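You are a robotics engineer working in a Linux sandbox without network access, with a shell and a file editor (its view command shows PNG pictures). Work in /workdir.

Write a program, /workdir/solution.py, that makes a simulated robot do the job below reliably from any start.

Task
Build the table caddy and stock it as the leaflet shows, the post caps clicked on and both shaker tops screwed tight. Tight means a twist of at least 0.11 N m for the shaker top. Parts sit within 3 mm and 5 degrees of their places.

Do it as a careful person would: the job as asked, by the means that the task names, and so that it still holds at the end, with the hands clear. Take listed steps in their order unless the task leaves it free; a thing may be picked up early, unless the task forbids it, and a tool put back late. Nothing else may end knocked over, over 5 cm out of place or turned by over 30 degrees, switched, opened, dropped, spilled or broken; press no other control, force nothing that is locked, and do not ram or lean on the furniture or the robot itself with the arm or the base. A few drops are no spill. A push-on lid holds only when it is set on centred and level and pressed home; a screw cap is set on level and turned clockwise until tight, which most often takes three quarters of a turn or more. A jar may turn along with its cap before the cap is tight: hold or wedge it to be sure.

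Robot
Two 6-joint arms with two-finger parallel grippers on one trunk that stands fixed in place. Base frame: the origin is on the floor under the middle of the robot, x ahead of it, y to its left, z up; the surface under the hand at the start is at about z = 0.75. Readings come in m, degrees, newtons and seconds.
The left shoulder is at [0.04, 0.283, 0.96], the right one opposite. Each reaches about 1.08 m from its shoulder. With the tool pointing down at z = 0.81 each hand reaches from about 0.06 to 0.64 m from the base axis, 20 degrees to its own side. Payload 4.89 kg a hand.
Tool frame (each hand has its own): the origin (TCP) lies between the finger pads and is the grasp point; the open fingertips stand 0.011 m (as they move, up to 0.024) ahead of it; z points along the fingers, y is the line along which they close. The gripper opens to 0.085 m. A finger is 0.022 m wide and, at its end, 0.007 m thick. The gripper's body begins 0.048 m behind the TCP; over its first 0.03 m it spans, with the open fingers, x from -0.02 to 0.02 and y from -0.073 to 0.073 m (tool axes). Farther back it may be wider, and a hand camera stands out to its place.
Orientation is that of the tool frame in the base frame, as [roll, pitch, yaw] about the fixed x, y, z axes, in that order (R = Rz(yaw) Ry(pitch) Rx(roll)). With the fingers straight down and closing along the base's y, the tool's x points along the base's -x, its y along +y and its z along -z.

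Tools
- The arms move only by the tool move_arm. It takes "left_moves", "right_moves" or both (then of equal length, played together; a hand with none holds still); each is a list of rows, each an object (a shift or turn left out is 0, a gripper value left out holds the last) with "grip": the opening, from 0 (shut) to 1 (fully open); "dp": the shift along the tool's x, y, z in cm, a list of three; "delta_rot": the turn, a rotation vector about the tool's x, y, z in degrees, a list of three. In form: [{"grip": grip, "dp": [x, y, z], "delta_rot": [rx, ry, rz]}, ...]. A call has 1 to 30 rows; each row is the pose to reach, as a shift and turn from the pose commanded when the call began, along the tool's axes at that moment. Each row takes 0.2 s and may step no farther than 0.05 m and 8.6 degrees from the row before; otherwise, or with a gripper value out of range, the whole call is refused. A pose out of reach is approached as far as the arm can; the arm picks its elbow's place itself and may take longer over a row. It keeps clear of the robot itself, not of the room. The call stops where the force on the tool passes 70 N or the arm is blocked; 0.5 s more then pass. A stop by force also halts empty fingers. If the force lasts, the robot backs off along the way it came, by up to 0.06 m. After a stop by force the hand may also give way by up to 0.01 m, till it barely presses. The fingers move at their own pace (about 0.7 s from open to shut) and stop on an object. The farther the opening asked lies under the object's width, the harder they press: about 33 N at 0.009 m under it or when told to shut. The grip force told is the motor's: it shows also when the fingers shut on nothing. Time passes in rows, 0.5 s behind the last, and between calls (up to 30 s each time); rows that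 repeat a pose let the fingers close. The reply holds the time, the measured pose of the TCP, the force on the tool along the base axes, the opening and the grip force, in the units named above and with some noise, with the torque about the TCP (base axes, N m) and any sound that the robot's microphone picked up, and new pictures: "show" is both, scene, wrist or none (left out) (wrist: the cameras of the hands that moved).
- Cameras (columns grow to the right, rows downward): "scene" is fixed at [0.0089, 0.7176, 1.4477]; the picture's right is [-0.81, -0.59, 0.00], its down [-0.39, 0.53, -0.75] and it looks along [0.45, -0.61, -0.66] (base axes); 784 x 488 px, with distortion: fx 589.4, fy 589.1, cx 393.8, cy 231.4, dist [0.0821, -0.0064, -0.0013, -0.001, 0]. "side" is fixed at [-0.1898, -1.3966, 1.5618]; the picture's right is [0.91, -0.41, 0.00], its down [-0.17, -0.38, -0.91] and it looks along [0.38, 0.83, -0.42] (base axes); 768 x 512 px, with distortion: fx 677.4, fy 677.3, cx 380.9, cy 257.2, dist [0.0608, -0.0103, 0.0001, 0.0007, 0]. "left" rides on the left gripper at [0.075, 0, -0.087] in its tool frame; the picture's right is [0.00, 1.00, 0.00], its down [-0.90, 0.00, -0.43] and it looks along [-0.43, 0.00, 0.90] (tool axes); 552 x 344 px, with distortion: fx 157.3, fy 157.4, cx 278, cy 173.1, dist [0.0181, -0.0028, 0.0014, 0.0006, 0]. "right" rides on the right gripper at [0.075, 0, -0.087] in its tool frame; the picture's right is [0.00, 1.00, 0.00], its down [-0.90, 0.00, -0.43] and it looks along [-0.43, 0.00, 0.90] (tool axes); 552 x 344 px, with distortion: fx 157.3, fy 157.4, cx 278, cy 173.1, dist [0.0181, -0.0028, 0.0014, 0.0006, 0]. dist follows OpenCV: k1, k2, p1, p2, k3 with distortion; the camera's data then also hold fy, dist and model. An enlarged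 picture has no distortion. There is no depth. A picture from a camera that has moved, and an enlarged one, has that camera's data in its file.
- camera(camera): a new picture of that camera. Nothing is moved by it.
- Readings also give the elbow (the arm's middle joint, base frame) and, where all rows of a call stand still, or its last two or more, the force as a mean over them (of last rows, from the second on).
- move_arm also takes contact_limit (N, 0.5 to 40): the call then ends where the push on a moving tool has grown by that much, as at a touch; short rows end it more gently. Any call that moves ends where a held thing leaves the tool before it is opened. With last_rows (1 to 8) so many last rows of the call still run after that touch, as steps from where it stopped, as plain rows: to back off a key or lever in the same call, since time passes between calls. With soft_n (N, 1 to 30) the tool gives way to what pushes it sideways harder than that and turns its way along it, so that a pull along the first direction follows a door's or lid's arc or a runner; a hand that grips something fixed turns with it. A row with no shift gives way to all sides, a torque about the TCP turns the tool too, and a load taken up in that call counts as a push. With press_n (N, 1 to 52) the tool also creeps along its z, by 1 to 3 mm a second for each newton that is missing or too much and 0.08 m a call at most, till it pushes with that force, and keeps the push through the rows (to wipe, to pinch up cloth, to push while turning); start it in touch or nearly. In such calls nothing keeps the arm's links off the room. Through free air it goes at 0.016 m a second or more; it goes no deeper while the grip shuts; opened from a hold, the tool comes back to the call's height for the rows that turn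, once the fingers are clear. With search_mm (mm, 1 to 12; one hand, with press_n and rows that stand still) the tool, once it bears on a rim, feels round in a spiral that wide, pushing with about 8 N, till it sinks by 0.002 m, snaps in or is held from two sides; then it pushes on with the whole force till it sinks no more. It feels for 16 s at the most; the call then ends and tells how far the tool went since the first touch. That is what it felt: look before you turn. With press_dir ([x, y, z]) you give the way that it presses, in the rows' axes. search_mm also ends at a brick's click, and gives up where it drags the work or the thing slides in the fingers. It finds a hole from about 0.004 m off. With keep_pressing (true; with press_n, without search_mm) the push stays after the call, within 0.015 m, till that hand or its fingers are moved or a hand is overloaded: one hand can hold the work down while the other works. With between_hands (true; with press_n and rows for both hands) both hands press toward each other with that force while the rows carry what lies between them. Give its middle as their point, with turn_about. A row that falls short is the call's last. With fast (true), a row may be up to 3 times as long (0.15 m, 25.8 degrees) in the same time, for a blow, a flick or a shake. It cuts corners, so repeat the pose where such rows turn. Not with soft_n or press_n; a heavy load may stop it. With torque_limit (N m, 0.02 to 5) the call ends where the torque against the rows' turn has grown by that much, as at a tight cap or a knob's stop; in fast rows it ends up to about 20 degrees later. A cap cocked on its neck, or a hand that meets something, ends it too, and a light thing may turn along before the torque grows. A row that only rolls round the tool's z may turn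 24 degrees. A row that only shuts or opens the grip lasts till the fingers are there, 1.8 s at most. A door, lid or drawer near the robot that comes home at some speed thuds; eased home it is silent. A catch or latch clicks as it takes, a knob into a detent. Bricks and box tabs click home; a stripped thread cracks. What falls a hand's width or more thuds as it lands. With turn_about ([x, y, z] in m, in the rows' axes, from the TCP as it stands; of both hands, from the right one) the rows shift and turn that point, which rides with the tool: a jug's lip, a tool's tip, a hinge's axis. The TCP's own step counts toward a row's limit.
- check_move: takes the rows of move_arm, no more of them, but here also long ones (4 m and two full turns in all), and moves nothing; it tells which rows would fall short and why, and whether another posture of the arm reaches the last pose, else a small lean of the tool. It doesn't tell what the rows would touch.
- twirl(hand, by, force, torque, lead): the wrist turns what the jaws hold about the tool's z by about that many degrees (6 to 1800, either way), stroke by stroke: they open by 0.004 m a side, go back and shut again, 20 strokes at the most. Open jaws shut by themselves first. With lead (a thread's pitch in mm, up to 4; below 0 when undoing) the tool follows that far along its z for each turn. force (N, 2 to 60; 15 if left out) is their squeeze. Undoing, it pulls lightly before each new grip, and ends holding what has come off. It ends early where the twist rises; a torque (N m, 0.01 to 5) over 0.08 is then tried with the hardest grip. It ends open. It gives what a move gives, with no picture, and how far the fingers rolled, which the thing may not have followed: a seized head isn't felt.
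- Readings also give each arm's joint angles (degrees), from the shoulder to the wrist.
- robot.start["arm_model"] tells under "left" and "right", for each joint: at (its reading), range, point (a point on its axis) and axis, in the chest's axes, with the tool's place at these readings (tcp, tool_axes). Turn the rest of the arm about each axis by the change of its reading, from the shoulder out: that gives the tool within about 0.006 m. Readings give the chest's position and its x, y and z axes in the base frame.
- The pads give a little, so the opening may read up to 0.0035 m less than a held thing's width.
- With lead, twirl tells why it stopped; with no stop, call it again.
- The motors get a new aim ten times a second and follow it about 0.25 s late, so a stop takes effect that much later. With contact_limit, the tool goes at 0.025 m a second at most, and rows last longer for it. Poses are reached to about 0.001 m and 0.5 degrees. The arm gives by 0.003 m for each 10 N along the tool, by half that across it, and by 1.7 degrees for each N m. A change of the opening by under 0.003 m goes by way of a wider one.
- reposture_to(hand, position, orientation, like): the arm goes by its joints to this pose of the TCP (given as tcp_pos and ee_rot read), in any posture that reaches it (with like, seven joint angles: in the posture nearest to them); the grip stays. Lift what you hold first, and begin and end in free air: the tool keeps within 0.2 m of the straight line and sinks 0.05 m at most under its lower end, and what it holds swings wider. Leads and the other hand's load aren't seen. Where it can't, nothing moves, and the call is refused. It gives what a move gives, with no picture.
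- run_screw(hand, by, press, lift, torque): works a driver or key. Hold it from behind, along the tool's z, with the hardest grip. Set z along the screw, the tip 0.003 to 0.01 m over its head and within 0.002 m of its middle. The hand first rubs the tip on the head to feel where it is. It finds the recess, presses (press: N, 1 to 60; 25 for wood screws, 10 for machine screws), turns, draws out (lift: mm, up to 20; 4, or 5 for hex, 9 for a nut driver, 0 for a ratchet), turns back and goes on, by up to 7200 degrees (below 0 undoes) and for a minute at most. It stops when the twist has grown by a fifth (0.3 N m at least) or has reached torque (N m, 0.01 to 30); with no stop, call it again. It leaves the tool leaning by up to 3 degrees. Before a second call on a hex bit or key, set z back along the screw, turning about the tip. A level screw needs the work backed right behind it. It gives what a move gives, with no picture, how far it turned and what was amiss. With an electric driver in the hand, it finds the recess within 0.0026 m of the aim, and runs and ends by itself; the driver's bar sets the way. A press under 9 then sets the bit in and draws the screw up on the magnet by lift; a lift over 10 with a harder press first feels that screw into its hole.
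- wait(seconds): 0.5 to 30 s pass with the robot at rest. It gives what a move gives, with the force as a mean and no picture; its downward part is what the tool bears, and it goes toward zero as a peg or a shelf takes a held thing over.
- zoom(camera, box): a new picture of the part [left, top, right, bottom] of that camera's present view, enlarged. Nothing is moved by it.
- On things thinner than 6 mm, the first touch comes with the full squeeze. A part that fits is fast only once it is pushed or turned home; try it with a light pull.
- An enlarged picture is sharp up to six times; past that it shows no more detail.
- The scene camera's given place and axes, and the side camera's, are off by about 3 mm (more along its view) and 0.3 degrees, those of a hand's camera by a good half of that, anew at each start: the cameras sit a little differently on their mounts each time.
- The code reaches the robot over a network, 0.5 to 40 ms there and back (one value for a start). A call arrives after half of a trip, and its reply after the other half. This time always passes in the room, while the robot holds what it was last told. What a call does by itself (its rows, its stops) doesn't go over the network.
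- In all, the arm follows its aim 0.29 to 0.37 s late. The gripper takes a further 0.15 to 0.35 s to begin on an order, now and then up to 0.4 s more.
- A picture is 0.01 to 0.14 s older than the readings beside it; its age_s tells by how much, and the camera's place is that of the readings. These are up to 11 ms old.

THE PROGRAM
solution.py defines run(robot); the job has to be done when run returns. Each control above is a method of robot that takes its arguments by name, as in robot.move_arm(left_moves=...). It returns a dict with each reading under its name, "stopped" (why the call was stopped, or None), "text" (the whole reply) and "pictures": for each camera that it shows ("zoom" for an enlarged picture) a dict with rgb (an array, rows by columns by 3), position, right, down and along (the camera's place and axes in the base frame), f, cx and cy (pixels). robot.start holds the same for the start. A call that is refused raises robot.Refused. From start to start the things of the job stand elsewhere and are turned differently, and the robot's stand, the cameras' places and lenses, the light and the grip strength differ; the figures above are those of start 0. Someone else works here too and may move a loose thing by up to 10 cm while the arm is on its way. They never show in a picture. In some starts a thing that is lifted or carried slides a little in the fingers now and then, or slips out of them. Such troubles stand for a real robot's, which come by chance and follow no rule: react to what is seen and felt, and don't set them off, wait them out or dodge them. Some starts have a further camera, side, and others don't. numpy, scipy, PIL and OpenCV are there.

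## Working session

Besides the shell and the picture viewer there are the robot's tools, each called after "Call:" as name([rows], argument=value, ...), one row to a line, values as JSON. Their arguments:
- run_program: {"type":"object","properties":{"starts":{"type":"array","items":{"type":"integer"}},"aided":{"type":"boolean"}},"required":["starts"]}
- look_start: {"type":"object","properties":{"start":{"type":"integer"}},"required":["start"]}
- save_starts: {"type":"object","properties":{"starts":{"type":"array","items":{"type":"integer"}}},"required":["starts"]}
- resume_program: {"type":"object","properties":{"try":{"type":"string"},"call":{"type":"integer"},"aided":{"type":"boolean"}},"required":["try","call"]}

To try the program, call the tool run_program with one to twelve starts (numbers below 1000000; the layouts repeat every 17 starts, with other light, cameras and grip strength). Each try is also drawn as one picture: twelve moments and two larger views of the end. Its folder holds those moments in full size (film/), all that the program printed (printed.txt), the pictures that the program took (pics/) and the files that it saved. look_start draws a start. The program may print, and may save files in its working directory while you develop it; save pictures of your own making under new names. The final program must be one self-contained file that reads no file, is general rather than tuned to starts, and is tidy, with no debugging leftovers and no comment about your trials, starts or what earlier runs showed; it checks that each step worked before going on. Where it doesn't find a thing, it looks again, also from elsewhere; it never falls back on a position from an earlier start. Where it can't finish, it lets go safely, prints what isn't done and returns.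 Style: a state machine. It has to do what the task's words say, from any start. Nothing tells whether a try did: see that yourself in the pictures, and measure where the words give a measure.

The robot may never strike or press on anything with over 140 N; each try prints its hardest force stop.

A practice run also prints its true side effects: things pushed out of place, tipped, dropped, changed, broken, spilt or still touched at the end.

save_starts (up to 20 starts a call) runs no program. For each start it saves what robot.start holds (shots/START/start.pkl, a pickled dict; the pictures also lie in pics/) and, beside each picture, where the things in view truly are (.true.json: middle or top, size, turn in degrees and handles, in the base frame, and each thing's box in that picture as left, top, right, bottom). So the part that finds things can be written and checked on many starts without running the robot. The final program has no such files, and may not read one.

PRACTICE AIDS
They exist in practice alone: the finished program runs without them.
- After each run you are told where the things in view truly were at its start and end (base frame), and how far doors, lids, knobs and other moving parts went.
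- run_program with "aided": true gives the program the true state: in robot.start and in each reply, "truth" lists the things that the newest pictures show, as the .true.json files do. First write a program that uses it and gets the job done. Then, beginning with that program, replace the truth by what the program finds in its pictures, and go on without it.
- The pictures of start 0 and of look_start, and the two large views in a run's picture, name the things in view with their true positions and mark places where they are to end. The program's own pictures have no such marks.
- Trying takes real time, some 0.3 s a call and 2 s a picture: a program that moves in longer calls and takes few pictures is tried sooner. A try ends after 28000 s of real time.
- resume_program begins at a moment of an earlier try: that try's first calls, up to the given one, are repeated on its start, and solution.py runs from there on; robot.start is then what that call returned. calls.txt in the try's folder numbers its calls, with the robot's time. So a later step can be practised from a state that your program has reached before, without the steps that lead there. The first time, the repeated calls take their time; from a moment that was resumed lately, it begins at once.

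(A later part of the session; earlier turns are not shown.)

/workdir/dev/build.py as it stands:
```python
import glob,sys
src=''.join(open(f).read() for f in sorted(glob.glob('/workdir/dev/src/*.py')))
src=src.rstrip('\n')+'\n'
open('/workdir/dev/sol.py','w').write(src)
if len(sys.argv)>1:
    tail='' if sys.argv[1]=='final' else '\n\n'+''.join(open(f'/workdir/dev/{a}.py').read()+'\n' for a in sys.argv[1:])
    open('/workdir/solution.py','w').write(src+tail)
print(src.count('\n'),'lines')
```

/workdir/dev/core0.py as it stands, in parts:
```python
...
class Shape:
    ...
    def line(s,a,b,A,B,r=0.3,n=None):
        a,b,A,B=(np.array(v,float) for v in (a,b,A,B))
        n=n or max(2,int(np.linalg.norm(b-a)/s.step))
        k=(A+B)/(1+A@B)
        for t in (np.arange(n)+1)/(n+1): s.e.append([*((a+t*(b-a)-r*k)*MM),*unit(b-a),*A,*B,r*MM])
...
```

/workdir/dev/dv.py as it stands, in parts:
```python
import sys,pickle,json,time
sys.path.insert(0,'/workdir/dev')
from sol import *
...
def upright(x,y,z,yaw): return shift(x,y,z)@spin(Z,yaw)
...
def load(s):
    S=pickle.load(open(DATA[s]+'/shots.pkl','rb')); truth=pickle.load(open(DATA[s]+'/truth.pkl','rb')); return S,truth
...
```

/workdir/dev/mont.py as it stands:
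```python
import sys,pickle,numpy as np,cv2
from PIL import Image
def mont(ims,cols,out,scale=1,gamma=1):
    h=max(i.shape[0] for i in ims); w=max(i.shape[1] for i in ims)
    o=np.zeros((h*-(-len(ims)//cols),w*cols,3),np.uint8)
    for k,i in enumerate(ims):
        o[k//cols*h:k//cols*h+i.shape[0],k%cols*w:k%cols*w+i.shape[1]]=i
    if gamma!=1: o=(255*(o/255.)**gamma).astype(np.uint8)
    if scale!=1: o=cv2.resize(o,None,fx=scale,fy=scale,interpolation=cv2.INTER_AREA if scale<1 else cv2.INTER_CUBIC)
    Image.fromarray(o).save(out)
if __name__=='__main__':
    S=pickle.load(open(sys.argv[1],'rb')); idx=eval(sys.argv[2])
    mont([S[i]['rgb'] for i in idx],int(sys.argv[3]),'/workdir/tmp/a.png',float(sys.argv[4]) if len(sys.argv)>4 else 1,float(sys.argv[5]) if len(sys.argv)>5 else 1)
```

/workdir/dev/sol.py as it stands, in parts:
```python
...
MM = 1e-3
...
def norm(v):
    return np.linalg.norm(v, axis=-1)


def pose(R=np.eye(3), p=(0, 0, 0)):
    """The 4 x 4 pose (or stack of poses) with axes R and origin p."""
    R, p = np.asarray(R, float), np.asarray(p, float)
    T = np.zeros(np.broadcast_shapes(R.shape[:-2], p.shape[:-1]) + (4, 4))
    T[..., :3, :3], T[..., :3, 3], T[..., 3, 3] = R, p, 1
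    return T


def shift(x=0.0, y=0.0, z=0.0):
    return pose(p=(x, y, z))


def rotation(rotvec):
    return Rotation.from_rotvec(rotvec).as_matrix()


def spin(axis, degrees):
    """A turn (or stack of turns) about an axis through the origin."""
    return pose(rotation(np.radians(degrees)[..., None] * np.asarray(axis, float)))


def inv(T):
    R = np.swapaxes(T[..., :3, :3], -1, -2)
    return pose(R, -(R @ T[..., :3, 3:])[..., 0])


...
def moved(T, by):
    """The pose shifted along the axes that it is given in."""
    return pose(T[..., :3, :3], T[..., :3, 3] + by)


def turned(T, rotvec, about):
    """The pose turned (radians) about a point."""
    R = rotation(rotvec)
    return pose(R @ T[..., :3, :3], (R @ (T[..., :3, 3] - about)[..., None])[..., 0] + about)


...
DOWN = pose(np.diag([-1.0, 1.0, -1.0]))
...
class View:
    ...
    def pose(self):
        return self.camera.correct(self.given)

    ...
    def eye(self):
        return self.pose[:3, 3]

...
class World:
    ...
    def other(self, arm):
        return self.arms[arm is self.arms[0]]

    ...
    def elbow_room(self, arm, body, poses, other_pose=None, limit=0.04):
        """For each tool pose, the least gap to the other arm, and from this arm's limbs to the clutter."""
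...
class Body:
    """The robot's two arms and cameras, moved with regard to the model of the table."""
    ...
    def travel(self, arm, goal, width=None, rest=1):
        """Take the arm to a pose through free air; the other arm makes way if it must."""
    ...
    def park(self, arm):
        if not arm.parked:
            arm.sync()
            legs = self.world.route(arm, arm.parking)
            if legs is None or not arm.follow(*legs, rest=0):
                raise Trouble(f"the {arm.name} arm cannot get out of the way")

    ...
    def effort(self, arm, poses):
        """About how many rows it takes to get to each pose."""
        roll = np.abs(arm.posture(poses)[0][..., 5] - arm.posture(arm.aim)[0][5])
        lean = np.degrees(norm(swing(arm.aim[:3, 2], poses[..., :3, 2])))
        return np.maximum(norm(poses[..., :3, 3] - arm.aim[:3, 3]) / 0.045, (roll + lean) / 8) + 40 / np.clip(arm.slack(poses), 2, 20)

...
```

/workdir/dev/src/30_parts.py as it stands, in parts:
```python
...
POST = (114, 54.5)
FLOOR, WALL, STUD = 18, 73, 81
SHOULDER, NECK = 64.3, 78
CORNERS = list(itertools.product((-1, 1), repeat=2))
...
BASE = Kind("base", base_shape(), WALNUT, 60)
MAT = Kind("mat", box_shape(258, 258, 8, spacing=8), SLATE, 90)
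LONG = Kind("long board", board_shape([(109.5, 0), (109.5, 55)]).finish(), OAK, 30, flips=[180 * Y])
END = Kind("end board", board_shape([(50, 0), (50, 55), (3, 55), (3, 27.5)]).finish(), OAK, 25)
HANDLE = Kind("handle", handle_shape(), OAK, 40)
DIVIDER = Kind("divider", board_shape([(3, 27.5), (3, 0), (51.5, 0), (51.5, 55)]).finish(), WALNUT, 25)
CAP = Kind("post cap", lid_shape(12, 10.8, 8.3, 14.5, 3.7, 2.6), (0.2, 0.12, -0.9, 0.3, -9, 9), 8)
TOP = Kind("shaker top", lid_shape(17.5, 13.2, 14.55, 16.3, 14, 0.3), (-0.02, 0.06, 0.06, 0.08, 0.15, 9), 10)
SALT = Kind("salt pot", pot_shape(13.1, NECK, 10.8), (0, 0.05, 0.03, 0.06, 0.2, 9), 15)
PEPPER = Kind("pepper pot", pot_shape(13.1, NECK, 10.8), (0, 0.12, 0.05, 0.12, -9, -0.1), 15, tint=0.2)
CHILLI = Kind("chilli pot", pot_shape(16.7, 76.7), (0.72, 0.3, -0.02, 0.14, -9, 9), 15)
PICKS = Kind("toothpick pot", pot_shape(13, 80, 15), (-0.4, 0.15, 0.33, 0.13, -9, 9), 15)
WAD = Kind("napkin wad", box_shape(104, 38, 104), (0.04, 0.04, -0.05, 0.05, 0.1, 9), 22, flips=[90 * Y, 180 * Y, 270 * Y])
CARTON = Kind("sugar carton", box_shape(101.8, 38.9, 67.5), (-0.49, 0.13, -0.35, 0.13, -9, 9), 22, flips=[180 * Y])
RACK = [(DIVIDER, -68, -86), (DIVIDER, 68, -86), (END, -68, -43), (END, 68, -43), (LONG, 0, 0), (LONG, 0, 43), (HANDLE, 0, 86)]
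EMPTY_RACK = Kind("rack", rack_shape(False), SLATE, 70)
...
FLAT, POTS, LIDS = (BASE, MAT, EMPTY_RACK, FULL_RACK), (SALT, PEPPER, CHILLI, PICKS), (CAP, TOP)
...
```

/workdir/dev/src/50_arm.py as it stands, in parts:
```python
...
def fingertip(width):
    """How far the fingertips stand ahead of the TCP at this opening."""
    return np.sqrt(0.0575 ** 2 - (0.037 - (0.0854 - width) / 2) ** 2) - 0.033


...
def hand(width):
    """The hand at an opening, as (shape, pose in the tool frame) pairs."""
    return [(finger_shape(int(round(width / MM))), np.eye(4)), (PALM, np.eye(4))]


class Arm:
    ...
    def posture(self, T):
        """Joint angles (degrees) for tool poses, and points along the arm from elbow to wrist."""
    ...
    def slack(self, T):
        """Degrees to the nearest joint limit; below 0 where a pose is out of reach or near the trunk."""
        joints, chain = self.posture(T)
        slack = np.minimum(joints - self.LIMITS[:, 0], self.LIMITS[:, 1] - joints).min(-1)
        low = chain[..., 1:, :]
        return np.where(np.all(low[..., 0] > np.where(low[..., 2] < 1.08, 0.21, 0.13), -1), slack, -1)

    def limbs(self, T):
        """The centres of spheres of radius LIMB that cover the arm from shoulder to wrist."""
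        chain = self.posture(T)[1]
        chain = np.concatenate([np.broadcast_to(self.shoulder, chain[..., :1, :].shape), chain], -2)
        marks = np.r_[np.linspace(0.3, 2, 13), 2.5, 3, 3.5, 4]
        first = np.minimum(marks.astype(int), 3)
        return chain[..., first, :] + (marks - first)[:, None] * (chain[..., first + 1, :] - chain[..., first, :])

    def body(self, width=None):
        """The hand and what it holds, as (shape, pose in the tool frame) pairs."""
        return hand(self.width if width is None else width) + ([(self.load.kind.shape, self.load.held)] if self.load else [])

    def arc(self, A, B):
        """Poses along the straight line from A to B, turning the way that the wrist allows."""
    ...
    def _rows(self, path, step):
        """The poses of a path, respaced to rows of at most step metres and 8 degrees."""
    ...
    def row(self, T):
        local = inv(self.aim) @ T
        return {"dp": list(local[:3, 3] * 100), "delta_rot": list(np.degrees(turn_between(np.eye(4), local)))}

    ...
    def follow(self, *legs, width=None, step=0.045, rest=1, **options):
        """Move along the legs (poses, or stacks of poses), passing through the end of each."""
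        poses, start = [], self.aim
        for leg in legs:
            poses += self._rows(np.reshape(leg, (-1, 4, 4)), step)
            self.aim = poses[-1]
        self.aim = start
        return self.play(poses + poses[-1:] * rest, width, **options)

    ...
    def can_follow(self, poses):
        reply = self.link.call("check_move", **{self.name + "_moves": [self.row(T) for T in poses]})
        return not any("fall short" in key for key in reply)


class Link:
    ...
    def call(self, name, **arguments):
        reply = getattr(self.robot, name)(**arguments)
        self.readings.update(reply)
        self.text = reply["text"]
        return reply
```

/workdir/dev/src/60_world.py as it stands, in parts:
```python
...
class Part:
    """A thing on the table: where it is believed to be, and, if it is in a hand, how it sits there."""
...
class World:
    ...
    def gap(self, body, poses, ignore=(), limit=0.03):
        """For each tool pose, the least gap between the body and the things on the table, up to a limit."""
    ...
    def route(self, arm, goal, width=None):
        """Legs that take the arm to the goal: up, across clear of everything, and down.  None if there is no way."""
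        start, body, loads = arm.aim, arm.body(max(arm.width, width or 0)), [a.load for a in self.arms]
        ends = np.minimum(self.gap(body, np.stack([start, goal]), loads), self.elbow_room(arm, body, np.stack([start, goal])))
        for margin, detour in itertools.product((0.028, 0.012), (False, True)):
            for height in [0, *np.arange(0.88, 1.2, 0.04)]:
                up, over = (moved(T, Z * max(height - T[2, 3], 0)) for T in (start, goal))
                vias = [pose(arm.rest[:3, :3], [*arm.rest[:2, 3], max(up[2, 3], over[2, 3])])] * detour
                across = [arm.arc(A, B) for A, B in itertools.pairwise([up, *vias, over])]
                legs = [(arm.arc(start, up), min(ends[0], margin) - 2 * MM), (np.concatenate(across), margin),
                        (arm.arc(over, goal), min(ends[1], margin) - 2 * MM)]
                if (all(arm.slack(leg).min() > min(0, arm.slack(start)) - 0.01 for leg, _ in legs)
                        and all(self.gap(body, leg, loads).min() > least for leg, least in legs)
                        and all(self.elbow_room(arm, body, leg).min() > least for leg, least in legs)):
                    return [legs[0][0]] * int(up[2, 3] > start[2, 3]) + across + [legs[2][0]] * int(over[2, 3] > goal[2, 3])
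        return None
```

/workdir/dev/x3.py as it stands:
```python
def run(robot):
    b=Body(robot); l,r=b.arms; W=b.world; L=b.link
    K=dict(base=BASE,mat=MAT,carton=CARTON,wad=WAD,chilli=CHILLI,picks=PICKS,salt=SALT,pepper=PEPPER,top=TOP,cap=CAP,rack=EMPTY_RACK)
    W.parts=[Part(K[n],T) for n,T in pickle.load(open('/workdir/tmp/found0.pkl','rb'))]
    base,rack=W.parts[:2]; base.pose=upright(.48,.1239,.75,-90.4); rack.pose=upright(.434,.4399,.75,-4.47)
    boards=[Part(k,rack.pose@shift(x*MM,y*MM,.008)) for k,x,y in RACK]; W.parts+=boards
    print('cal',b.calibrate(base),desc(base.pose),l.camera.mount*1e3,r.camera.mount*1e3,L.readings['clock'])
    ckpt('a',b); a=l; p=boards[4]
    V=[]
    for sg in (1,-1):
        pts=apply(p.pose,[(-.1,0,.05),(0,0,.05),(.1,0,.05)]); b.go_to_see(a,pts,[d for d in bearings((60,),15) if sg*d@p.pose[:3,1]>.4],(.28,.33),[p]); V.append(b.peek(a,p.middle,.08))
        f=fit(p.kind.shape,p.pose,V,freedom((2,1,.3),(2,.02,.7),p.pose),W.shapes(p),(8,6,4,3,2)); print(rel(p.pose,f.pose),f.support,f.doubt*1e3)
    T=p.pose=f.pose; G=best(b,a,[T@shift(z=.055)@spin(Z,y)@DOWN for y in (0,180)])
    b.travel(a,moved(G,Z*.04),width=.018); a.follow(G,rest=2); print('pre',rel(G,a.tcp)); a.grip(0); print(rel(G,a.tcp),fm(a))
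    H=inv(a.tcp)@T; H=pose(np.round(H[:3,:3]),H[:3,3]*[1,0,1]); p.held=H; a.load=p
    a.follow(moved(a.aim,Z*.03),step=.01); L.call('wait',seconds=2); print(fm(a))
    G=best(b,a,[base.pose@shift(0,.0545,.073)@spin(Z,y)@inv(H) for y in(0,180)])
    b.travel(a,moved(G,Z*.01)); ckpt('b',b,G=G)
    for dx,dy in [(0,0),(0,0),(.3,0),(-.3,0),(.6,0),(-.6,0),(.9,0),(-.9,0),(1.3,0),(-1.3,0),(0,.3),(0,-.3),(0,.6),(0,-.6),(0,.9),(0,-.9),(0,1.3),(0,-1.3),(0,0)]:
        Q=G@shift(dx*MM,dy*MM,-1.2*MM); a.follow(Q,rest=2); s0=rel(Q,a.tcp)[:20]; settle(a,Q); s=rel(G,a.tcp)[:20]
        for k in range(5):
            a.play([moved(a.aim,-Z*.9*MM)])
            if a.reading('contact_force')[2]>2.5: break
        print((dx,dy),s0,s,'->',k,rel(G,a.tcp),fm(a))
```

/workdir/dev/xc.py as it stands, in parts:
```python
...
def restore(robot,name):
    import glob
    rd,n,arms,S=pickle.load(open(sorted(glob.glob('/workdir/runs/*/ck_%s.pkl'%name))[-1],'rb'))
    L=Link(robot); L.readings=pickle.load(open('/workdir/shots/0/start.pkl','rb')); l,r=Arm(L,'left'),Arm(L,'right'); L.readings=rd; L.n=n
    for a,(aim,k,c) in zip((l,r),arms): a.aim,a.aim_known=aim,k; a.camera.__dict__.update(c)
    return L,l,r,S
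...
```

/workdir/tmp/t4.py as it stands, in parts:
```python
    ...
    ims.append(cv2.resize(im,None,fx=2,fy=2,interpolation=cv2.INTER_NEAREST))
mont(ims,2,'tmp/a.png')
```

View /workdir/runs/018_start0/film.png

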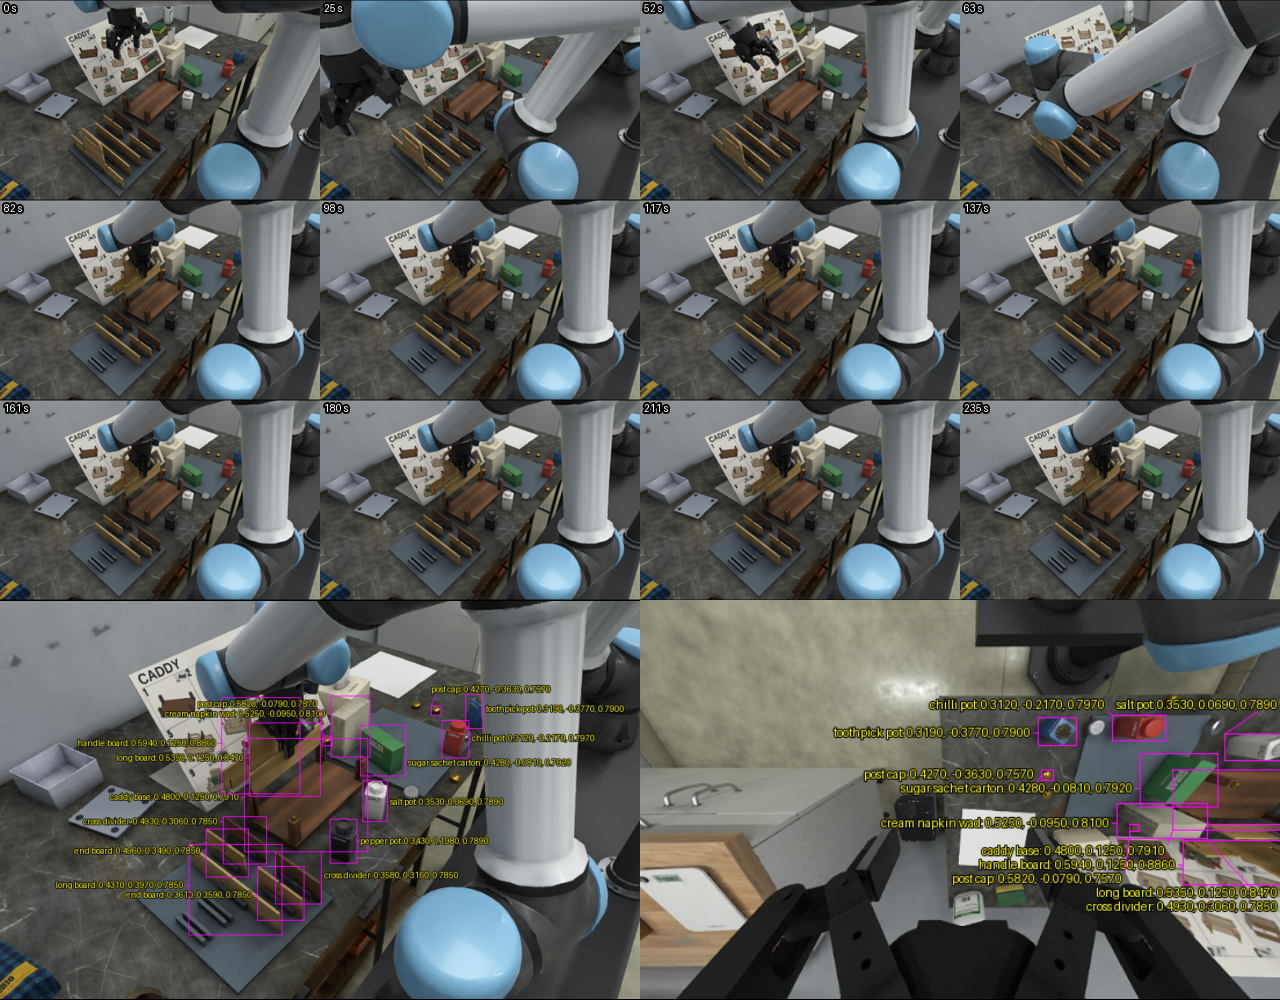

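```bash
cd /workdir && cat > dev/src/70_grasp.py <<'E'


# --------------------------------------------------------------------- grasps

Grasp = collections.namedtuple("Grasp", "tool width poise")
Plan = collections.namedtuple("Plan", "cost arm grasp tool opening")


def pinch(point, width, bite, lean=0, poise=np.eye(4)):
    """A grasp from above that closes along a part's y, its fingertips reaching past a point by bite (all in mm).

    The hand leans towards the part's x by so many degrees.  Poise is the part's pose, relative to
    its seat, at which it is let go."""
    tool = shift(*np.array(point) * MM) @ spin(Y, lean) @ DOWN @ shift(z=bite * MM - fingertip(width * MM))
    return Grasp(tool, width * MM, poise)


def both_ways(grasps):
    return [grasp._replace(tool=grasp.tool @ spin(Z, turn)) for grasp in grasps for turn in (0, 180)]


def corner_pinches(kind, tip, rise, depth):
    """The handle leaves the fingers only an upper corner of a pack, which is tipped outwards to offer more of it."""
    length, width, height = (kind.shape.high - kind.shape.low) / MM
    poise = shift(z=rise * MM) @ turned(np.eye(4), np.radians(tip) * Y, length / 2 * MM * X)
    grasps = []
    for lean in (14, 22, 30):
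        grasp = pinch((49.3, 0, height + rise - depth), width, 0, lean)
        grasps.append(Grasp(inv(poise) @ grasp.tool @ shift(x=-0.011), grasp.width, poise))
    return both_ways(grasps)


POT_PINCHES = both_ways([pinch((x, 0, SHOULDER), 40.8, 7.3, lean) for x, lean in ((0, 0), (3, 0), (4, 10))])
SETTING_GRASPS = {
    LONG: both_ways([pinch((x, 0, 55), 5, 24) for x in (0, 74, 84)]),
    END: both_ways([pinch((x, 0, 55), 5, 24) for x in (0, 25)]),
    HANDLE: [pinch((0, 0, 150), 5, 44)],
    DIVIDER: both_ways([pinch((x, 0, 55), 5, 24) for x in (27, 32)]),
    CAP: [pinch((0, 0, 14.5), 24, bite) for bite in (11, 8)],
    TOP: [pinch((0, 0, 16.3), 35, 10)],
    WAD: corner_pinches(WAD, 2.5, 2, 22),
    CARTON: corner_pinches(CARTON, 3.5, 9, 13),
    **dict.fromkeys(POTS, POT_PINCHES)}


def turns(kind):
    """The turns about its upright axis that leave a part as it was."""
    return spin(Z, np.arange(0, 360, 15 if kind in LIDS else 90 if kind in POTS else 180))
E
cat > dev/src/75_hands.py <<'E'


# ------------------------------------------------------------ taking and setting

class Hands(Body):
    """Taking hold of parts and setting them down."""

    def sweep_gap(self, body, tools, way, lengths, ignore=()):
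        """For each tool pose, the least gap on a straight way that starts there."""
        poses = np.stack([moved(tools, way * length) for length in lengths], 1)
        return self.world.gap(body, poses.reshape(-1, 4, 4), ignore, 0.006).reshape(len(tools), -1).min(1)

    def stand_off(self, body, T, way, margin, ignore=(), least=0.0):
        """The first pose on a straight way from T where the body has the margin all round."""
        poses = moved(T, way * np.arange(least, 0.24, 0.006)[:, None])
        return poses[np.argmax(np.append(self.world.gap(body, poses[:-1], ignore, margin) >= margin, True))]

    def takings(self, arm, part, grasp):
        """The ways, as plans, in which the arm can take the part with this grasp."""
        tools = part.pose @ turns(part.kind) @ grasp.tool
        tools = tools[np.min([arm.slack(T) for T in (tools, tools @ shift(z=-0.08), moved(tools, 0.08 * Z))], 0) > 2]
        if len(tools):
            tools = tools[self.sweep_gap(hand(grasp.width), tools, Z, (0, 0.02, 0.045), [part]) > 0.8 * MM]
        plans = []
        for play in (0.014, 0.007):
            if len(tools) and not plans:
                gaps = self.sweep_gap(hand(grasp.width + play), tools, -tools[:, :3, 2], np.arange(0, 0.1, 0.012))
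                costs = 0.05 * self.effort(arm, tools) + 0.006 / np.maximum(gaps, MM)
                plans = [Plan(cost, arm, grasp, tool, grasp.width + play) for cost, tool, gap in zip(costs, tools, gaps) if gap > 1.5 * MM]
        return plans

    def settings(self, arm, part, grasp, seat):
        """The tool poses, and their costs, with which the arm can set the part on its seat with this grasp."""
        tools = seat @ turns(part.kind) @ grasp.poise @ grasp.tool
        tools = tools[np.minimum(arm.slack(tools), arm.slack(moved(tools, 0.12 * Z))) > 2]
        if not len(tools):
            return tools, np.zeros(0)
        gaps = self.sweep_gap(hand(grasp.width + 0.005), tools, Z, np.arange(0, 0.1, 0.016), [part])
        costs = 0.006 / np.maximum(gaps, MM) + 6 / np.minimum(arm.slack(tools), 20)
        return tools[gaps > 0.6 * MM], costs[gaps > 0.6 * MM]

    def plan(self, part, seat, arms):
        """The best way to take a part so that it can be set on its seat; None if there is none."""
        plans = []
        for (rank, grasp), (order, arm) in itertools.product(enumerate(SETTING_GRASPS[part.kind]), enumerate(arms)):
            handicap = 1.5 * (rank // 2) + 2 * order
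            if not plans or handicap + 2.3 < min(plan.cost for plan in plans):
                costs = self.settings(arm, part, grasp, seat)[1]
                plans += [plan._replace(cost=plan.cost + costs.min() + handicap) for plan in self.takings(arm, part, grasp)] if len(costs) else []
        return min(plans, key=lambda plan: plan.cost, default=None)

    def ease(self, arm, goal, limit, step=0.004, **options):
        """Move straight to a pose, stopping at a touch.  Tells whether it got there untouched."""
        return arm.follow(goal, step=step, rest=0, contact_limit=limit, **options)
E
python3 - <<'E'
p='/workdir/dev/src/60_world.py'; s=open(p).read()
s=s.replace('''        for margin, detour in''','''        if ends[1] < 3 * MM:
            return None
        for margin, detour in''')
open(p,'w').write(s)
p='/workdir/dev/src/50_arm.py'; s=open(p).read()
s=s.replace('''        """Move along the legs (poses, or stacks of poses), passing through the end of each."""''','''        """Move along the legs (poses, or stacks of poses), with a short pause between them."""''')
s=s.replace('''            poses += self._rows(np.reshape(leg, (-1, 4, 4)), step)
''','''            poses += poses[-1:] + self._rows(np.reshape(leg, (-1, 4, 4)), step)
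''')
open(p,'w').write(s)
p='/workdir/dev/src/30_parts.py'; s=open(p).read()
s+='''

def seat(x, y, z=FLOOR, yaw=0):
    return shift(x * MM, y * MM, z * MM) @ spin(Z, yaw)


# The leaflet's steps; each lists its parts with their seats in the frame of the base.
STEPS = [
    [(LONG, seat(0, b * POST[1])) for b in (1, -1)],
    [(END, seat(a * POST[0], 0, yaw=90)) for a in (1, -1)],
    [(HANDLE, seat(0, 0))],
    [(DIVIDER, seat(a * 58.5, 0, yaw=90)) for a in (1, -1)],
    [(CAP, seat(a * POST[0], b * POST[1], WALL)) for a, b in CORNERS],
    [(CHILLI, seat(-86.25, 27.25)), (PICKS, seat(86.25, 27.25)), (SALT, seat(-86.25, -27.25)), (PEPPER, seat(86.25, -27.25))],
    [(TOP, seat(a * 86.25, -27.25, FLOOR + SHOULDER)) for a in (-1, 1)],
    [(WAD, seat(0, 27.25)), (CARTON, seat(0, -27.25))]]
'''
open(p,'w').write(s)
E
python3 dev/build.py; cat > tmp/t5.py <<'E'
import sys; sys.path.insert(0,'/workdir/dev')
from dv import *
class Rb: start=pickle.load(open('/workdir/shots/0/start.pkl','rb'))
b=Hands(Rb); W=b.world; l,r=b.arms
K=dict(base=BASE,mat=MAT,carton=CARTON,wad=WAD,chilli=CHILLI,picks=PICKS,salt=SALT,pepper=PEPPER,top=TOP,cap=CAP,rack=EMPTY_RACK)
W.parts=[Part(K[n],T) for n,T in pickle.load(open('/workdir/tmp/found0.pkl','rb'))]
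base,rack=W.parts[:2]; base.pose=upright(.48,.1252,.75,-90.3); rack.pose=upright(.4306,.397,.75,-4.47)
W.parts+=[Part(k,rack.pose@shift(x*MM,y*MM,.008)) for k,x,y in RACK]
for st in STEPS:
  for k,S in st:
    t=time.time()
    for p in [p for p in W.parts if p.kind is k and not p.placed]:
        pl=b.plan(p,base.pose@S,b.arms)
        if pl: break
    if pl:
        T,c=b.settings(pl.arm,p,pl.grasp,base.pose@S)
        print(k.name,pl.arm.name,'%.2f'%pl.cost,[g is pl.grasp for g in SETTING_GRASPS[k]].index(True),pl.opening,c.min().round(2),len(c),'%.1fs'%(time.time()-t))
    else: print(k.name,'NONE',[[len(b.takings(a,p,g)) for g in SETTING_GRASPS[k]] for a in b.arms],[[len(b.settings(a,p,g,base.pose@S)[1]) for g in SETTING_GRASPS[k]] for a in b.arms])
    p.pose=base.pose@S; p.placed=True
E
python3 tmp/t5.py
```

```text
1229 lines
long board left 2.84 0 0.019 1.3 2 0.2s
long board left 4.24 2 0.019 1.3 2 0.2s
end board left 4.71 2 0.019 1.3 2 0.3s
end board left 2.68 0 0.019 1.3 1 0.1s
handle left 3.27 0 0.019 1.3 2 0.1s
divider NONE [[1, 1, 1, 1], [2, 2, 2, 2]] [[0, 0, 0, 0], [0, 0, 0, 0]]
divider NONE [[1, 0, 1, 0], [2, 2, 2, 2]] [[0, 0, 0, 0], [0, 0, 0, 0]]
post cap left 2.88 1 0.038 1.35 22 0.3s
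post cap left 3.11 1 0.038 1.3 22 0.2s
post cap left 3.10 1 0.038 1.3 22 0.2s
post cap NONE [[0, 0], [0, 0]] [[23, 23], [23, 23]]
chilli pot left 4.15 0 0.054799999999999995 2.48 3 0.6s
toothpick pot left 4.31 0 0.054799999999999995 2.48 4 0.6s
salt pot left 3.91 0 0.054799999999999995 2.48 1 0.7s
pepper pot left 4.01 0 0.054799999999999995 2.48 2 0.6s
shaker top NONE [[0], [0]] [[16], [17]]
shaker top NONE [[0], [0]] [[18], [16]]
napkin wad left 4.92 0 0.052 3.36 2 0.4s
sugar carton NONE [[2, 2, 2, 2, 1, 1], [2, 2, 2, 2, 1, 1]] [[0, 0, 0, 0, 0, 0], [0, 0, 0, 0, 0, 0]]
```

```bash
cd /workdir && cat > dev/x4.py <<'E'
def run(robot):
    b=Body(robot); out=[]; rng=np.random.default_rng(0)
    for a in b.arms[::-1]:
        o=b.world.other(a); b.park(o); b.travel(a,a.rest); b.travel(a,moved(DOWN,(.42,.1*a.side,1.0)))
        if a is b.left: break
        for k in range(700):
            T=moved(pose(rotation(np.r_[rng.normal(0,.3,2),0]*(k%2)))@spin(Z,rng.uniform(0,360))@DOWN,(rng.uniform(.15,.4),rng.uniform(-.5,.3),rng.uniform(.77,1.05)))
            j=a.posture(T)[0]
            if np.minimum(j-a.LIMITS[:,0],a.LIMITS[:,1]-j).min()<-8: continue
            path=a.arc(a.aim,T); path=path[np.linspace(0,len(path)-1,8).astype(int)]
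            try: rep=b.link.call('check_move',**{a.name+'_moves':[a.row(P) for P in path]})
            except robot.Refused as e: continue
            out.append((T,path,{k:v for k,v in rep.items() if k!='pictures'}))
    pickle.dump(out,open('reach.pkl','wb'))
E
python3 dev/build.py xd x4; python3 -c "
import pickle;s=pickle.load(open('shots/0/start.pkl','rb'))['arm_model']['right'];print(s['range'],s['at'])"
```

```text
1229 lines
[[-170.0, 170.0], [-95.0, 112.0], [0.0, 0.0], [2.0, 164.0], [-66.0, 273.0], [-170.0, 170.0], [-175.0, 175.0]] [9.77, 12.57, 0.0, 90.21, 102.78, 90.0, 9.78]
```

Call:
run_program(starts=[0], aided=true)

```text
start 0: the program ran to its end; ended at 23 s after 649 calls; force stops 0; side effects: none; picture: runs/019_start0/film.png
truly, at the start (base frame, m): caddy base middle [0.48, 0.125, 0.791], turned -90.0 degrees; handle board middle [0.438, 0.48, 0.833], turned -5.0 degrees; long board middle [0.435, 0.44, 0.785], turned -5.0 degrees; end board middle [0.36, 0.359, 0.785], turned -5.0 degrees; cross divider middle [0.357, 0.316, 0.785], turned -5.0 degrees; long board middle [0.431, 0.397, 0.785], turned -5.0 degrees; end board middle [0.496, 0.349, 0.785], turned -5.0 degrees; cross divider middle [0.492, 0.306, 0.785], turned -5.0 degrees; salt pot middle [0.353, 0.069, 0.789], turned 111.0 degrees; pepper pot middle [0.343, 0.198, 0.789], turned 100.0 degrees; chilli pot middle [0.312, -0.217, 0.797], turned -173.0 degrees; toothpick pot middle [0.319, -0.377, 0.79], turned 61.0 degrees; sugar sachet carton middle [0.428, -0.081, 0.792], turned -16.0 degrees; cream napkin wad middle [0.525, -0.095, 0.81], turned -90.0 degrees; post cap middle [0.582, -0.079, 0.757], turned 101.0 degrees; post cap middle [0.427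, -0.363, 0.757], turned -73.0 degrees
truly, at the end (base frame, m): caddy base middle [0.48, 0.125, 0.791], turned -90.0 degrees; handle board middle [0.438, 0.48, 0.833], turned -5.0 degrees; long board middle [0.435, 0.44, 0.785], turned -5.0 degrees; end board middle [0.36, 0.359, 0.785], turned -5.0 degrees; cross divider middle [0.357, 0.316, 0.785], turned -5.0 degrees; long board middle [0.431, 0.397, 0.785], turned -5.0 degrees; end board middle [0.496, 0.349, 0.785], turned -5.0 degrees; cross divider middle [0.492, 0.306, 0.785], turned -5.0 degrees; salt pot middle [0.353, 0.069, 0.789], turned 111.0 degrees; pepper pot middle [0.343, 0.198, 0.789], turned 100.0 degrees; chilli pot middle [0.312, -0.217, 0.797], turned -173.0 degrees; toothpick pot middle [0.319, -0.377, 0.79], turned 61.0 degrees; sugar sachet carton middle [0.428, -0.081, 0.792], turned -16.0 degrees; cream napkin wad middle [0.525, -0.095, 0.81], turned -90.0 degrees; post cap middle [0.582, -0.079, 0.757], turned 101.0 degrees; post cap middle [0.427, -0.363, 0.757], turned -73.0 degrees
```

```bash
cd /workdir && cat > tmp/t6.py <<'E'
import sys; sys.path.insert(0,'/workdir/dev')
from dv import *
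import re,collections
class Rb: start=pickle.load(open('/workdir/shots/0/start.pkl','rb'))
b=Hands(Rb); a=b.right
out=pickle.load(open('runs/019_start0/reach.pkl','rb'))
c=collections.Counter(re.sub(r'[-\d.]+','#',o[2]['text'])[:160] for o in out)
for k,v in c.most_common(7): print(v,repr(k))
bad=np.array([any('fall short' in k for k in o[2]) for o in out]); print(bad.sum(),len(bad))
print([o[2] for o,x in zip(out,bad) if x][0])
im=np.full((500,1500,3),255,np.uint8)
for (T,path,rep),x in zip(out,bad):
    j,ch=a.posture(T); sl=np.minimum(j-a.LIMITS[:,0],a.LIMITS[:,1]-j).min()
    for k,p in enumerate((T[:3,3],ch[2],ch[1])):
        cv2.circle(im,(int(k*500+200-p[1]*550),int(450-p[0]*1000)),3,((255,0,0) if sl>0 else (255,180,0)) if x else (0,150,0),-1)
for x in (0,.1,.2,.3): cv2.line(im,(0,int(450-x*1000)),(1500,int(450-x*1000)),(150,150,150))
for k in range(3): cv2.line(im,(k*500+200,0),(k*500+200,500),(150,150,150))
mont([im],1,'tmp/a.png')
E
python3 tmp/t6.py
```

```text
495 'every row is in reach'
32 "right hand would fall short: row # (row #: the arm would meet the robot's body; short by # m and # degrees; no clear posture reaches the last pose from here; it"
29 'right hand would fall short: row # (row #: joint # at its end (# is at the shoulder); short by # m and # degrees; another posture of the arm reaches the last po'
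23 'right hand would fall short: row # (row #: the arm would meet the other arm; short by # m and # degrees; no clear posture reaches the last pose from here; it do'
11 'right hand would fall short: row #, # (row #: the arm would meet the other arm; short by # m and # degrees; no clear posture reaches the last pose from here)'
8 "right hand would fall short: row # (row #: the arm would meet the robot's body; short by # m and # degrees; no clear posture reaches the last pose from here)"
8 'right hand would fall short: row # (row #: the arm would meet the other arm; short by # m and # degrees; no clear posture reaches the last pose from here)'
146 641
{'stopped': None, 'text': 'right hand would fall short: row 8 (row 8: the arm would meet the other arm; short by 0.042 m and 1.0 degrees; no clear posture reaches the last pose from here; it does with the tool turned by [-4.0, 15.0, 0.0] degrees about the base axes)', 'right hand would fall short': 'row 8 (row 8: the arm would meet the other arm; short by 0.042 m and 1.0 degrees; no clear posture reaches the last pose from here; it does with the tool turned by [-4.0, 15.0, 0.0] degrees about the base axes)', 'truth': [{'name': 'caddy base', 'centre': [0.48, 0.125, 0.791], 'size': [0.25, 0.132, 0.081], 'yaw': -90.0, 'tilt': 0, 'foot_top_z': [0.75, 0.831]}, {'name': 'handle board', 'centre': [0.438, 0.48, 0.833], 'size': [0.254, 0.005, 0.15], 'yaw': -5.0, 'tilt': 2, 'foot_top_z': [0.758, 0.908]}, {'name': 'long board', 'centre': [0.435, 0.44, 0.785], 'size': [0.219, 0.005, 0.055], 'yaw': -5.0, 'tilt': 0, 'foot_top_z': [0.758, 0.813]}, {'name': 'end board', 'centre': [0.36, 0.359, 0.785], 'size': [0.1, 0.005, 0.055], 'yaw': -5.0, 'tilt': 0, 'foot_top_z': [0.758, 0.813]}, {'name': 'cross divider', 'centre': [0.357, 0.316, 0.785],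 'size': [0.103, 0.005, 0.055], 'yaw': -5.0, 'tilt': 0, 'foot_top_z': [0.758, 0.813]}, {'name': 'long board', 'centre': [0.431, 0.397, 0.785], 'size': [0.219, 0.005, 0.055], 'yaw': -5.0, 'tilt': 0, 'foot_top_z': [0.758, 0.813]}, {'name': 'end board', 'centre': [0.496, 0.349, 0.785], 'size': [0.1, 0.005, 0.055], 'yaw': -5.0, 'tilt': 0, 'foot_top_z': [0.758, 0.813]}, {'name': 'cross divider', 'centre': [0.492, 0.306, 0.785], 'size': [0.103, 0.005, 0.055], 'yaw': -5.0, 'tilt': 0, 'foot_top_z': [0.758, 0.813]}, {'name': 'salt pot', 'centre': [0.353, 0.069, 0.789], 'size': [0.041, 0.041, 0.078], 'yaw': 111.0, 'tilt': 0, 'foot_top_z': [0.75, 0.828]}, {'name': 'pepper pot', 'centre': [0.343, 0.198, 0.789], 'size': [0.041, 0.041, 0.078], 'yaw': 100.0, 'tilt': 0, 'foot_top_z': [0.75, 0.828]}, {'name': 'chilli pot', 'centre': [0.312, -0.217, 0.797], 'size': [0.041, 0.041, 0.078], 'yaw': -173.0, 'tilt': 0, 'foot_top_z': [0.758, 0.836]}, {'name': 'toothpick pot', 'centre': [0.319, -0.377, 0.79], 'size': [0.041, 0.041, 0.08], 'yaw': 61.0, 'tilt': 0, 'foot_top_z': [0.75, 0.83]}, {'name': 'sugar sachet carton', 'centre': [0.428, -0.081, 0.792], 'size': [0.102, 0.039, 0.068], 'yaw': -16.0, 'tilt': 0, 'foot_top_z': [0.758, 0.826]}, {'name': 'cream napkin wad', 'centre': [0.525, -0.095, 0.81], 'size': [0.105, 0.105, 0.038], 'yaw': -90.0, 'tilt': 90, 'foot_top_z': [0.758, 0.863]}, {'name': 'post cap', 'centre': [0.582, -0.079, 0.757], 'size': [0.024, 0.024, 0.015], 'yaw': 101.0, 'tilt': 0, 'foot_top_z': [0.75, 0.765]}, {'name': 'post cap', 'centre': [0.427, -0.363, 0.757], 'size': [0.024, 0.024, 0.015], 'yaw': -73.0, 'tilt': 0, 'foot_top_z': [0.75, 0.765]}]}
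```

View /workdir/tmp/a.png

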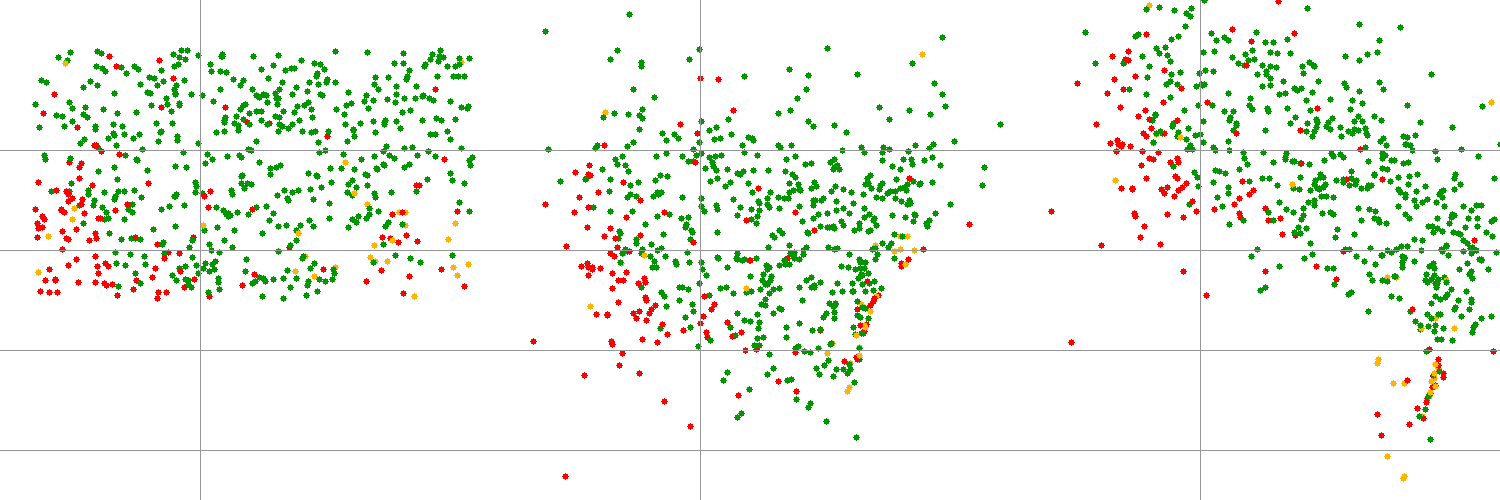

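```bash
cd /workdir && cat > tmp/t6.py <<'E'
import sys; sys.path.insert(0,'/workdir/dev')
from dv import *
import re,collections
class Rb: start=pickle.load(open('/workdir/shots/0/start.pkl','rb'))
b=Hands(Rb); a=b.right; b.left.aim=b.left.parking
out=pickle.load(open('runs/019_start0/reach.pkl','rb'))
T=np.array([o[0] for o in out]); why=np.array(['ok' if 'every' in o[2]['text'] else 'body' if "robot's body" in o[2]['text'] else 'arm' if 'other arm' in o[2]['text'] else 'joint' if 'at its end' in o[2]['text'] else 'x' for o in out])
print(collections.Counter(why))
j,ch=a.posture(T); er=b.world.elbow_room(a,a.body(),T,limit=.1); sl=np.minimum(j-a.LIMITS[:,0],a.LIMITS[:,1]-j).min(1)
print('elbow room: arm',np.sort(er[why=='arm'])[::-1][:20]*1e3,'ok',np.sort(er[why=='ok'])[:30]*1e3)
w=ch[:,3]; rad=norm((w-a.shoulder)[:,:2]); L=a.limbs(T)
for k in np.flatnonzero(((why=='joint')|(why=='x'))&(sl>0)): print(why[k],j[k].round(),rad[k].round(3),re.sub('.*?\\(','',out[k][2]['text'],1)[:40])
print('ok rad',np.sort(rad[why=='ok'])[:12])
for k in np.flatnonzero((why=='body')&(sl>0))[::2]: print(T[k,:3,3],j[k].round()[:3],ch[k,1],ch[k,2])
print(np.sort(j[why=='ok',0])[::-1][:20])
E
python3 tmp/t6.py
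```

```text
Counter({np.str_('ok'): 495, np.str_('arm'): 54, np.str_('body'): 49, np.str_('joint'): 43})
elbow room: arm [100. 100. 100. 100. 100. 100. 100. 100. 100. 100. 100. 100. 100. 100. 100. 100. 100. 100. 100. 100.] ok [ 45.04 100.   100.   100.   100.   100.   100.   100.   100.   100.   100.   100.   100.   100.   100.   100.   100.   100.   100.   100.   100.   100.   100.   100.   100.   100.   100.   100.
 100.   100.  ]
joint [  39.   39.  104.  143.   62. -157.] 0.62 row 8: joint 6 at its end (1 is at the s
joint [  64.   24.  123.  147.   90. -158.] 0.505 row 7: joint 6 at its end (1 is at the s
joint [  45.   34.  102.  131.   60. -155.] 0.624 row 8: joint 6 at its end (1 is at the s
joint [  61.   16.  118.  135.   90. -151.] 0.516 row 8: joint 6 at its end (1 is at the s
joint [  56.   45.   78.  104.   77. -150.] 0.735 row 8: joint 6 at its end (1 is at the s
joint [  60.   -2.  126.  136.  113. -167.] 0.431 row 7: joint 6 at its end (1 is at the s
joint [  43.   14.   92.  106.   90. -145.] 0.593 row 8: joint 6 at its end (1 is at the s
joint [  68.   32.   99.  111.   98. -156.] 0.631 row 7: joint 6 at its end (1 is at the s
joint [  63.   31.  123.  184.  133. -149.] 0.496 row 8: joint 6 at its end (1 is at the s
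joint [  42.   20.  128.  138.   80. -155.] 0.47 row 8: joint 6 at its end (1 is at the s
joint [  58.   -6.  116.  110.   90. -162.] 0.443 row 7: joint 6 at its end (1 is at the s
joint [-62. -56. 133.  76.  90. 148.] 0.184 row 8: joint 6 at its end (1 is at the s
joint [  57.   31.   81.  112.   90. -156.] 0.694 row 7: joint 6 at its end (1 is at the s
joint [  23.   -3.  143.  135.  103. -160.] 0.354 row 8: joint 6 at its end (1 is at the s
joint [  36.    7.  141.  152.   59. -153.] 0.384 row 8: joint 6 at its end (1 is at the s
joint [  65.   19.  112.  131.   90. -142.] 0.55 row 8: joint 6 at its end (1 is at the s
joint [  46.   -3.  120.  117.   90. -164.] 0.447 row 8: joint 6 at its end (1 is at the s
joint [  67.   26.   96.  131.  105. -145.] 0.633 row 7: joint 6 at its end (1 is at the s
joint [  34.  -31.  136.  105.   90. -167.] 0.294 row 8: joint 6 at its end (1 is at the s
joint [  36.   -4.  108.  104.   90. -170.] 0.468 row 8: joint 6 at its end (1 is at the s
joint [  36.   27.  106.   96.   94. -151.] 0.573 row 8: joint 6 at its end (1 is at the s
joint [  59.   36.   60.   79.  120. -150.] 0.749 row 7: joint 6 at its end (1 is at the s
joint [  56.   27.   89.  116.   90. -145.] 0.658 row 8: joint 6 at its end (1 is at the s
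joint [  28.  -14.  121.  107.   90. -164.] 0.396 row 8: joint 6 at its end (1 is at the s
joint [-28. -26. 141. 116.  90. 156.] 0.3 row 8: joint 6 at its end (1 is at the s
joint [  57.  -21.  135.  120.  104. -153.] 0.333 row 8: joint 6 at its end (1 is at the s
joint [  60.   43.   79.   87.   94. -158.] 0.717 row 7: joint 6 at its end (1 is at the s
joint [  63.   41.   85.  126.   90. -156.] 0.71 row 7: joint 6 at its end (1 is at the s
joint [  66.   50.   70.   93.  118. -140.] 0.765 row 7: joint 6 at its end (1 is at the s
joint [  55.   24.  100.  124.   90. -148.] 0.613 row 8: joint 6 at its end (1 is at the s
joint [  46.   19.  104.  141.   40. -133.] 0.577 row 8: joint 6 at its end (1 is at the s
joint [  35.   12.  106.  115.   73. -168.] 0.551 row 8: joint 6 at its end (1 is at the s
joint [  58.   49.   75.  125.   90. -126.] 0.758 row 8: joint 6 at its end (1 is at the s
joint [  23.  -43.  148.  105.   90. -164.] 0.23 row 8: joint 6 at its end (1 is at the s
joint [  60.   51.   69.  114.  101. -136.] 0.779 row 8: joint 6 at its end (1 is at the s
joint [  60.   22.   85.  107.   90. -125.] 0.648 row 8: joint 6 at its end (1 is at the s
joint [  54.   10.  102.  112.   90. -131.] 0.553 row 8: joint 6 at its end (1 is at the s
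ok rad [0.14 0.15 0.15 0.16 0.17 0.18 0.18 0.19 0.2  0.2  0.21 0.21]
[0.17 0.17 0.79] [ 66.  32. 104.] [0.26 0.03 1.03] [0.14 0.09 1.03]
[ 0.16 -0.37  1.02] [-43. -61. 135.] [ 0.06 -0.42  1.28] [ 0.15 -0.32  1.28]
[ 0.21 -0.38  0.97] [-40. -67. 144.] [ 0.05 -0.41  1.21] [ 0.14 -0.31  1.21]
[0.18 0.04 0.77] [ 59.  22. 129.] [ 0.24 -0.12  1.01] [ 0.13 -0.05  1.01]
[ 0.21 -0.33  0.95] [-20. -62. 148.] [ 0.07 -0.42  1.19] [ 0.12 -0.3   1.19]
[ 0.26 -0.4   1.01] [-63. -61. 138.] [ 0.06 -0.43  1.26] [ 0.18 -0.37  1.26]
[0.2  0.06 0.77] [ 58.  24. 124.] [ 0.26 -0.1   1.01] [ 0.15 -0.03  1.01]
[ 0.16 -0.48  0.93] [-102.  -78.  149.] [ 0.07 -0.38  1.18] [ 0.2  -0.41  1.18]
[ 0.21 -0.36  0.93] [-35. -70. 150.] [ 0.05 -0.41  1.17] [ 0.13 -0.3   1.17]
[ 0.24 -0.35  0.98] [-24. -57. 143.] [ 0.09 -0.43  1.22] [ 0.14 -0.31  1.22]
[0.17 0.09 0.81] [ 63.  22. 120.] [ 0.25 -0.06  1.05] [ 0.13 -0.    1.05]
[ 0.26 -0.39  1.04] [-82. -79. 133.] [ 0.04 -0.32  1.27] [ 0.17 -0.3   1.27]
[ 0.24 -0.1   0.77] [ 49.  19. 150.] [ 0.2  -0.26  0.98] [ 0.1  -0.17  0.98]
[ 0.17 -0.38  1.04] [-71. -77. 131.] [ 0.01 -0.33  1.29] [ 0.14 -0.29  1.29]
[ 0.21 -0.39  1.02] [-53. -69. 137.] [ 0.04 -0.4   1.26] [ 0.15 -0.31  1.26]
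[72.14 71.08 67.84 67.15 66.04 65.88 65.63 64.45 64.26 64.22 63.86 63.6  63.57 63.36 63.18 62.87 62.27 62.26 62.24 61.93]/workdir/tmp/t6.py:12: DeprecationWarning: 'count' is passed as positional argument
  for k in np.flatnonzero(((why=='joint')|(why=='x'))&(sl>0)): print(why[k],j[k].round(),rad[k].round(3),re.sub('.*?\\(','',out[k][2]['text'],1)[:40])
```

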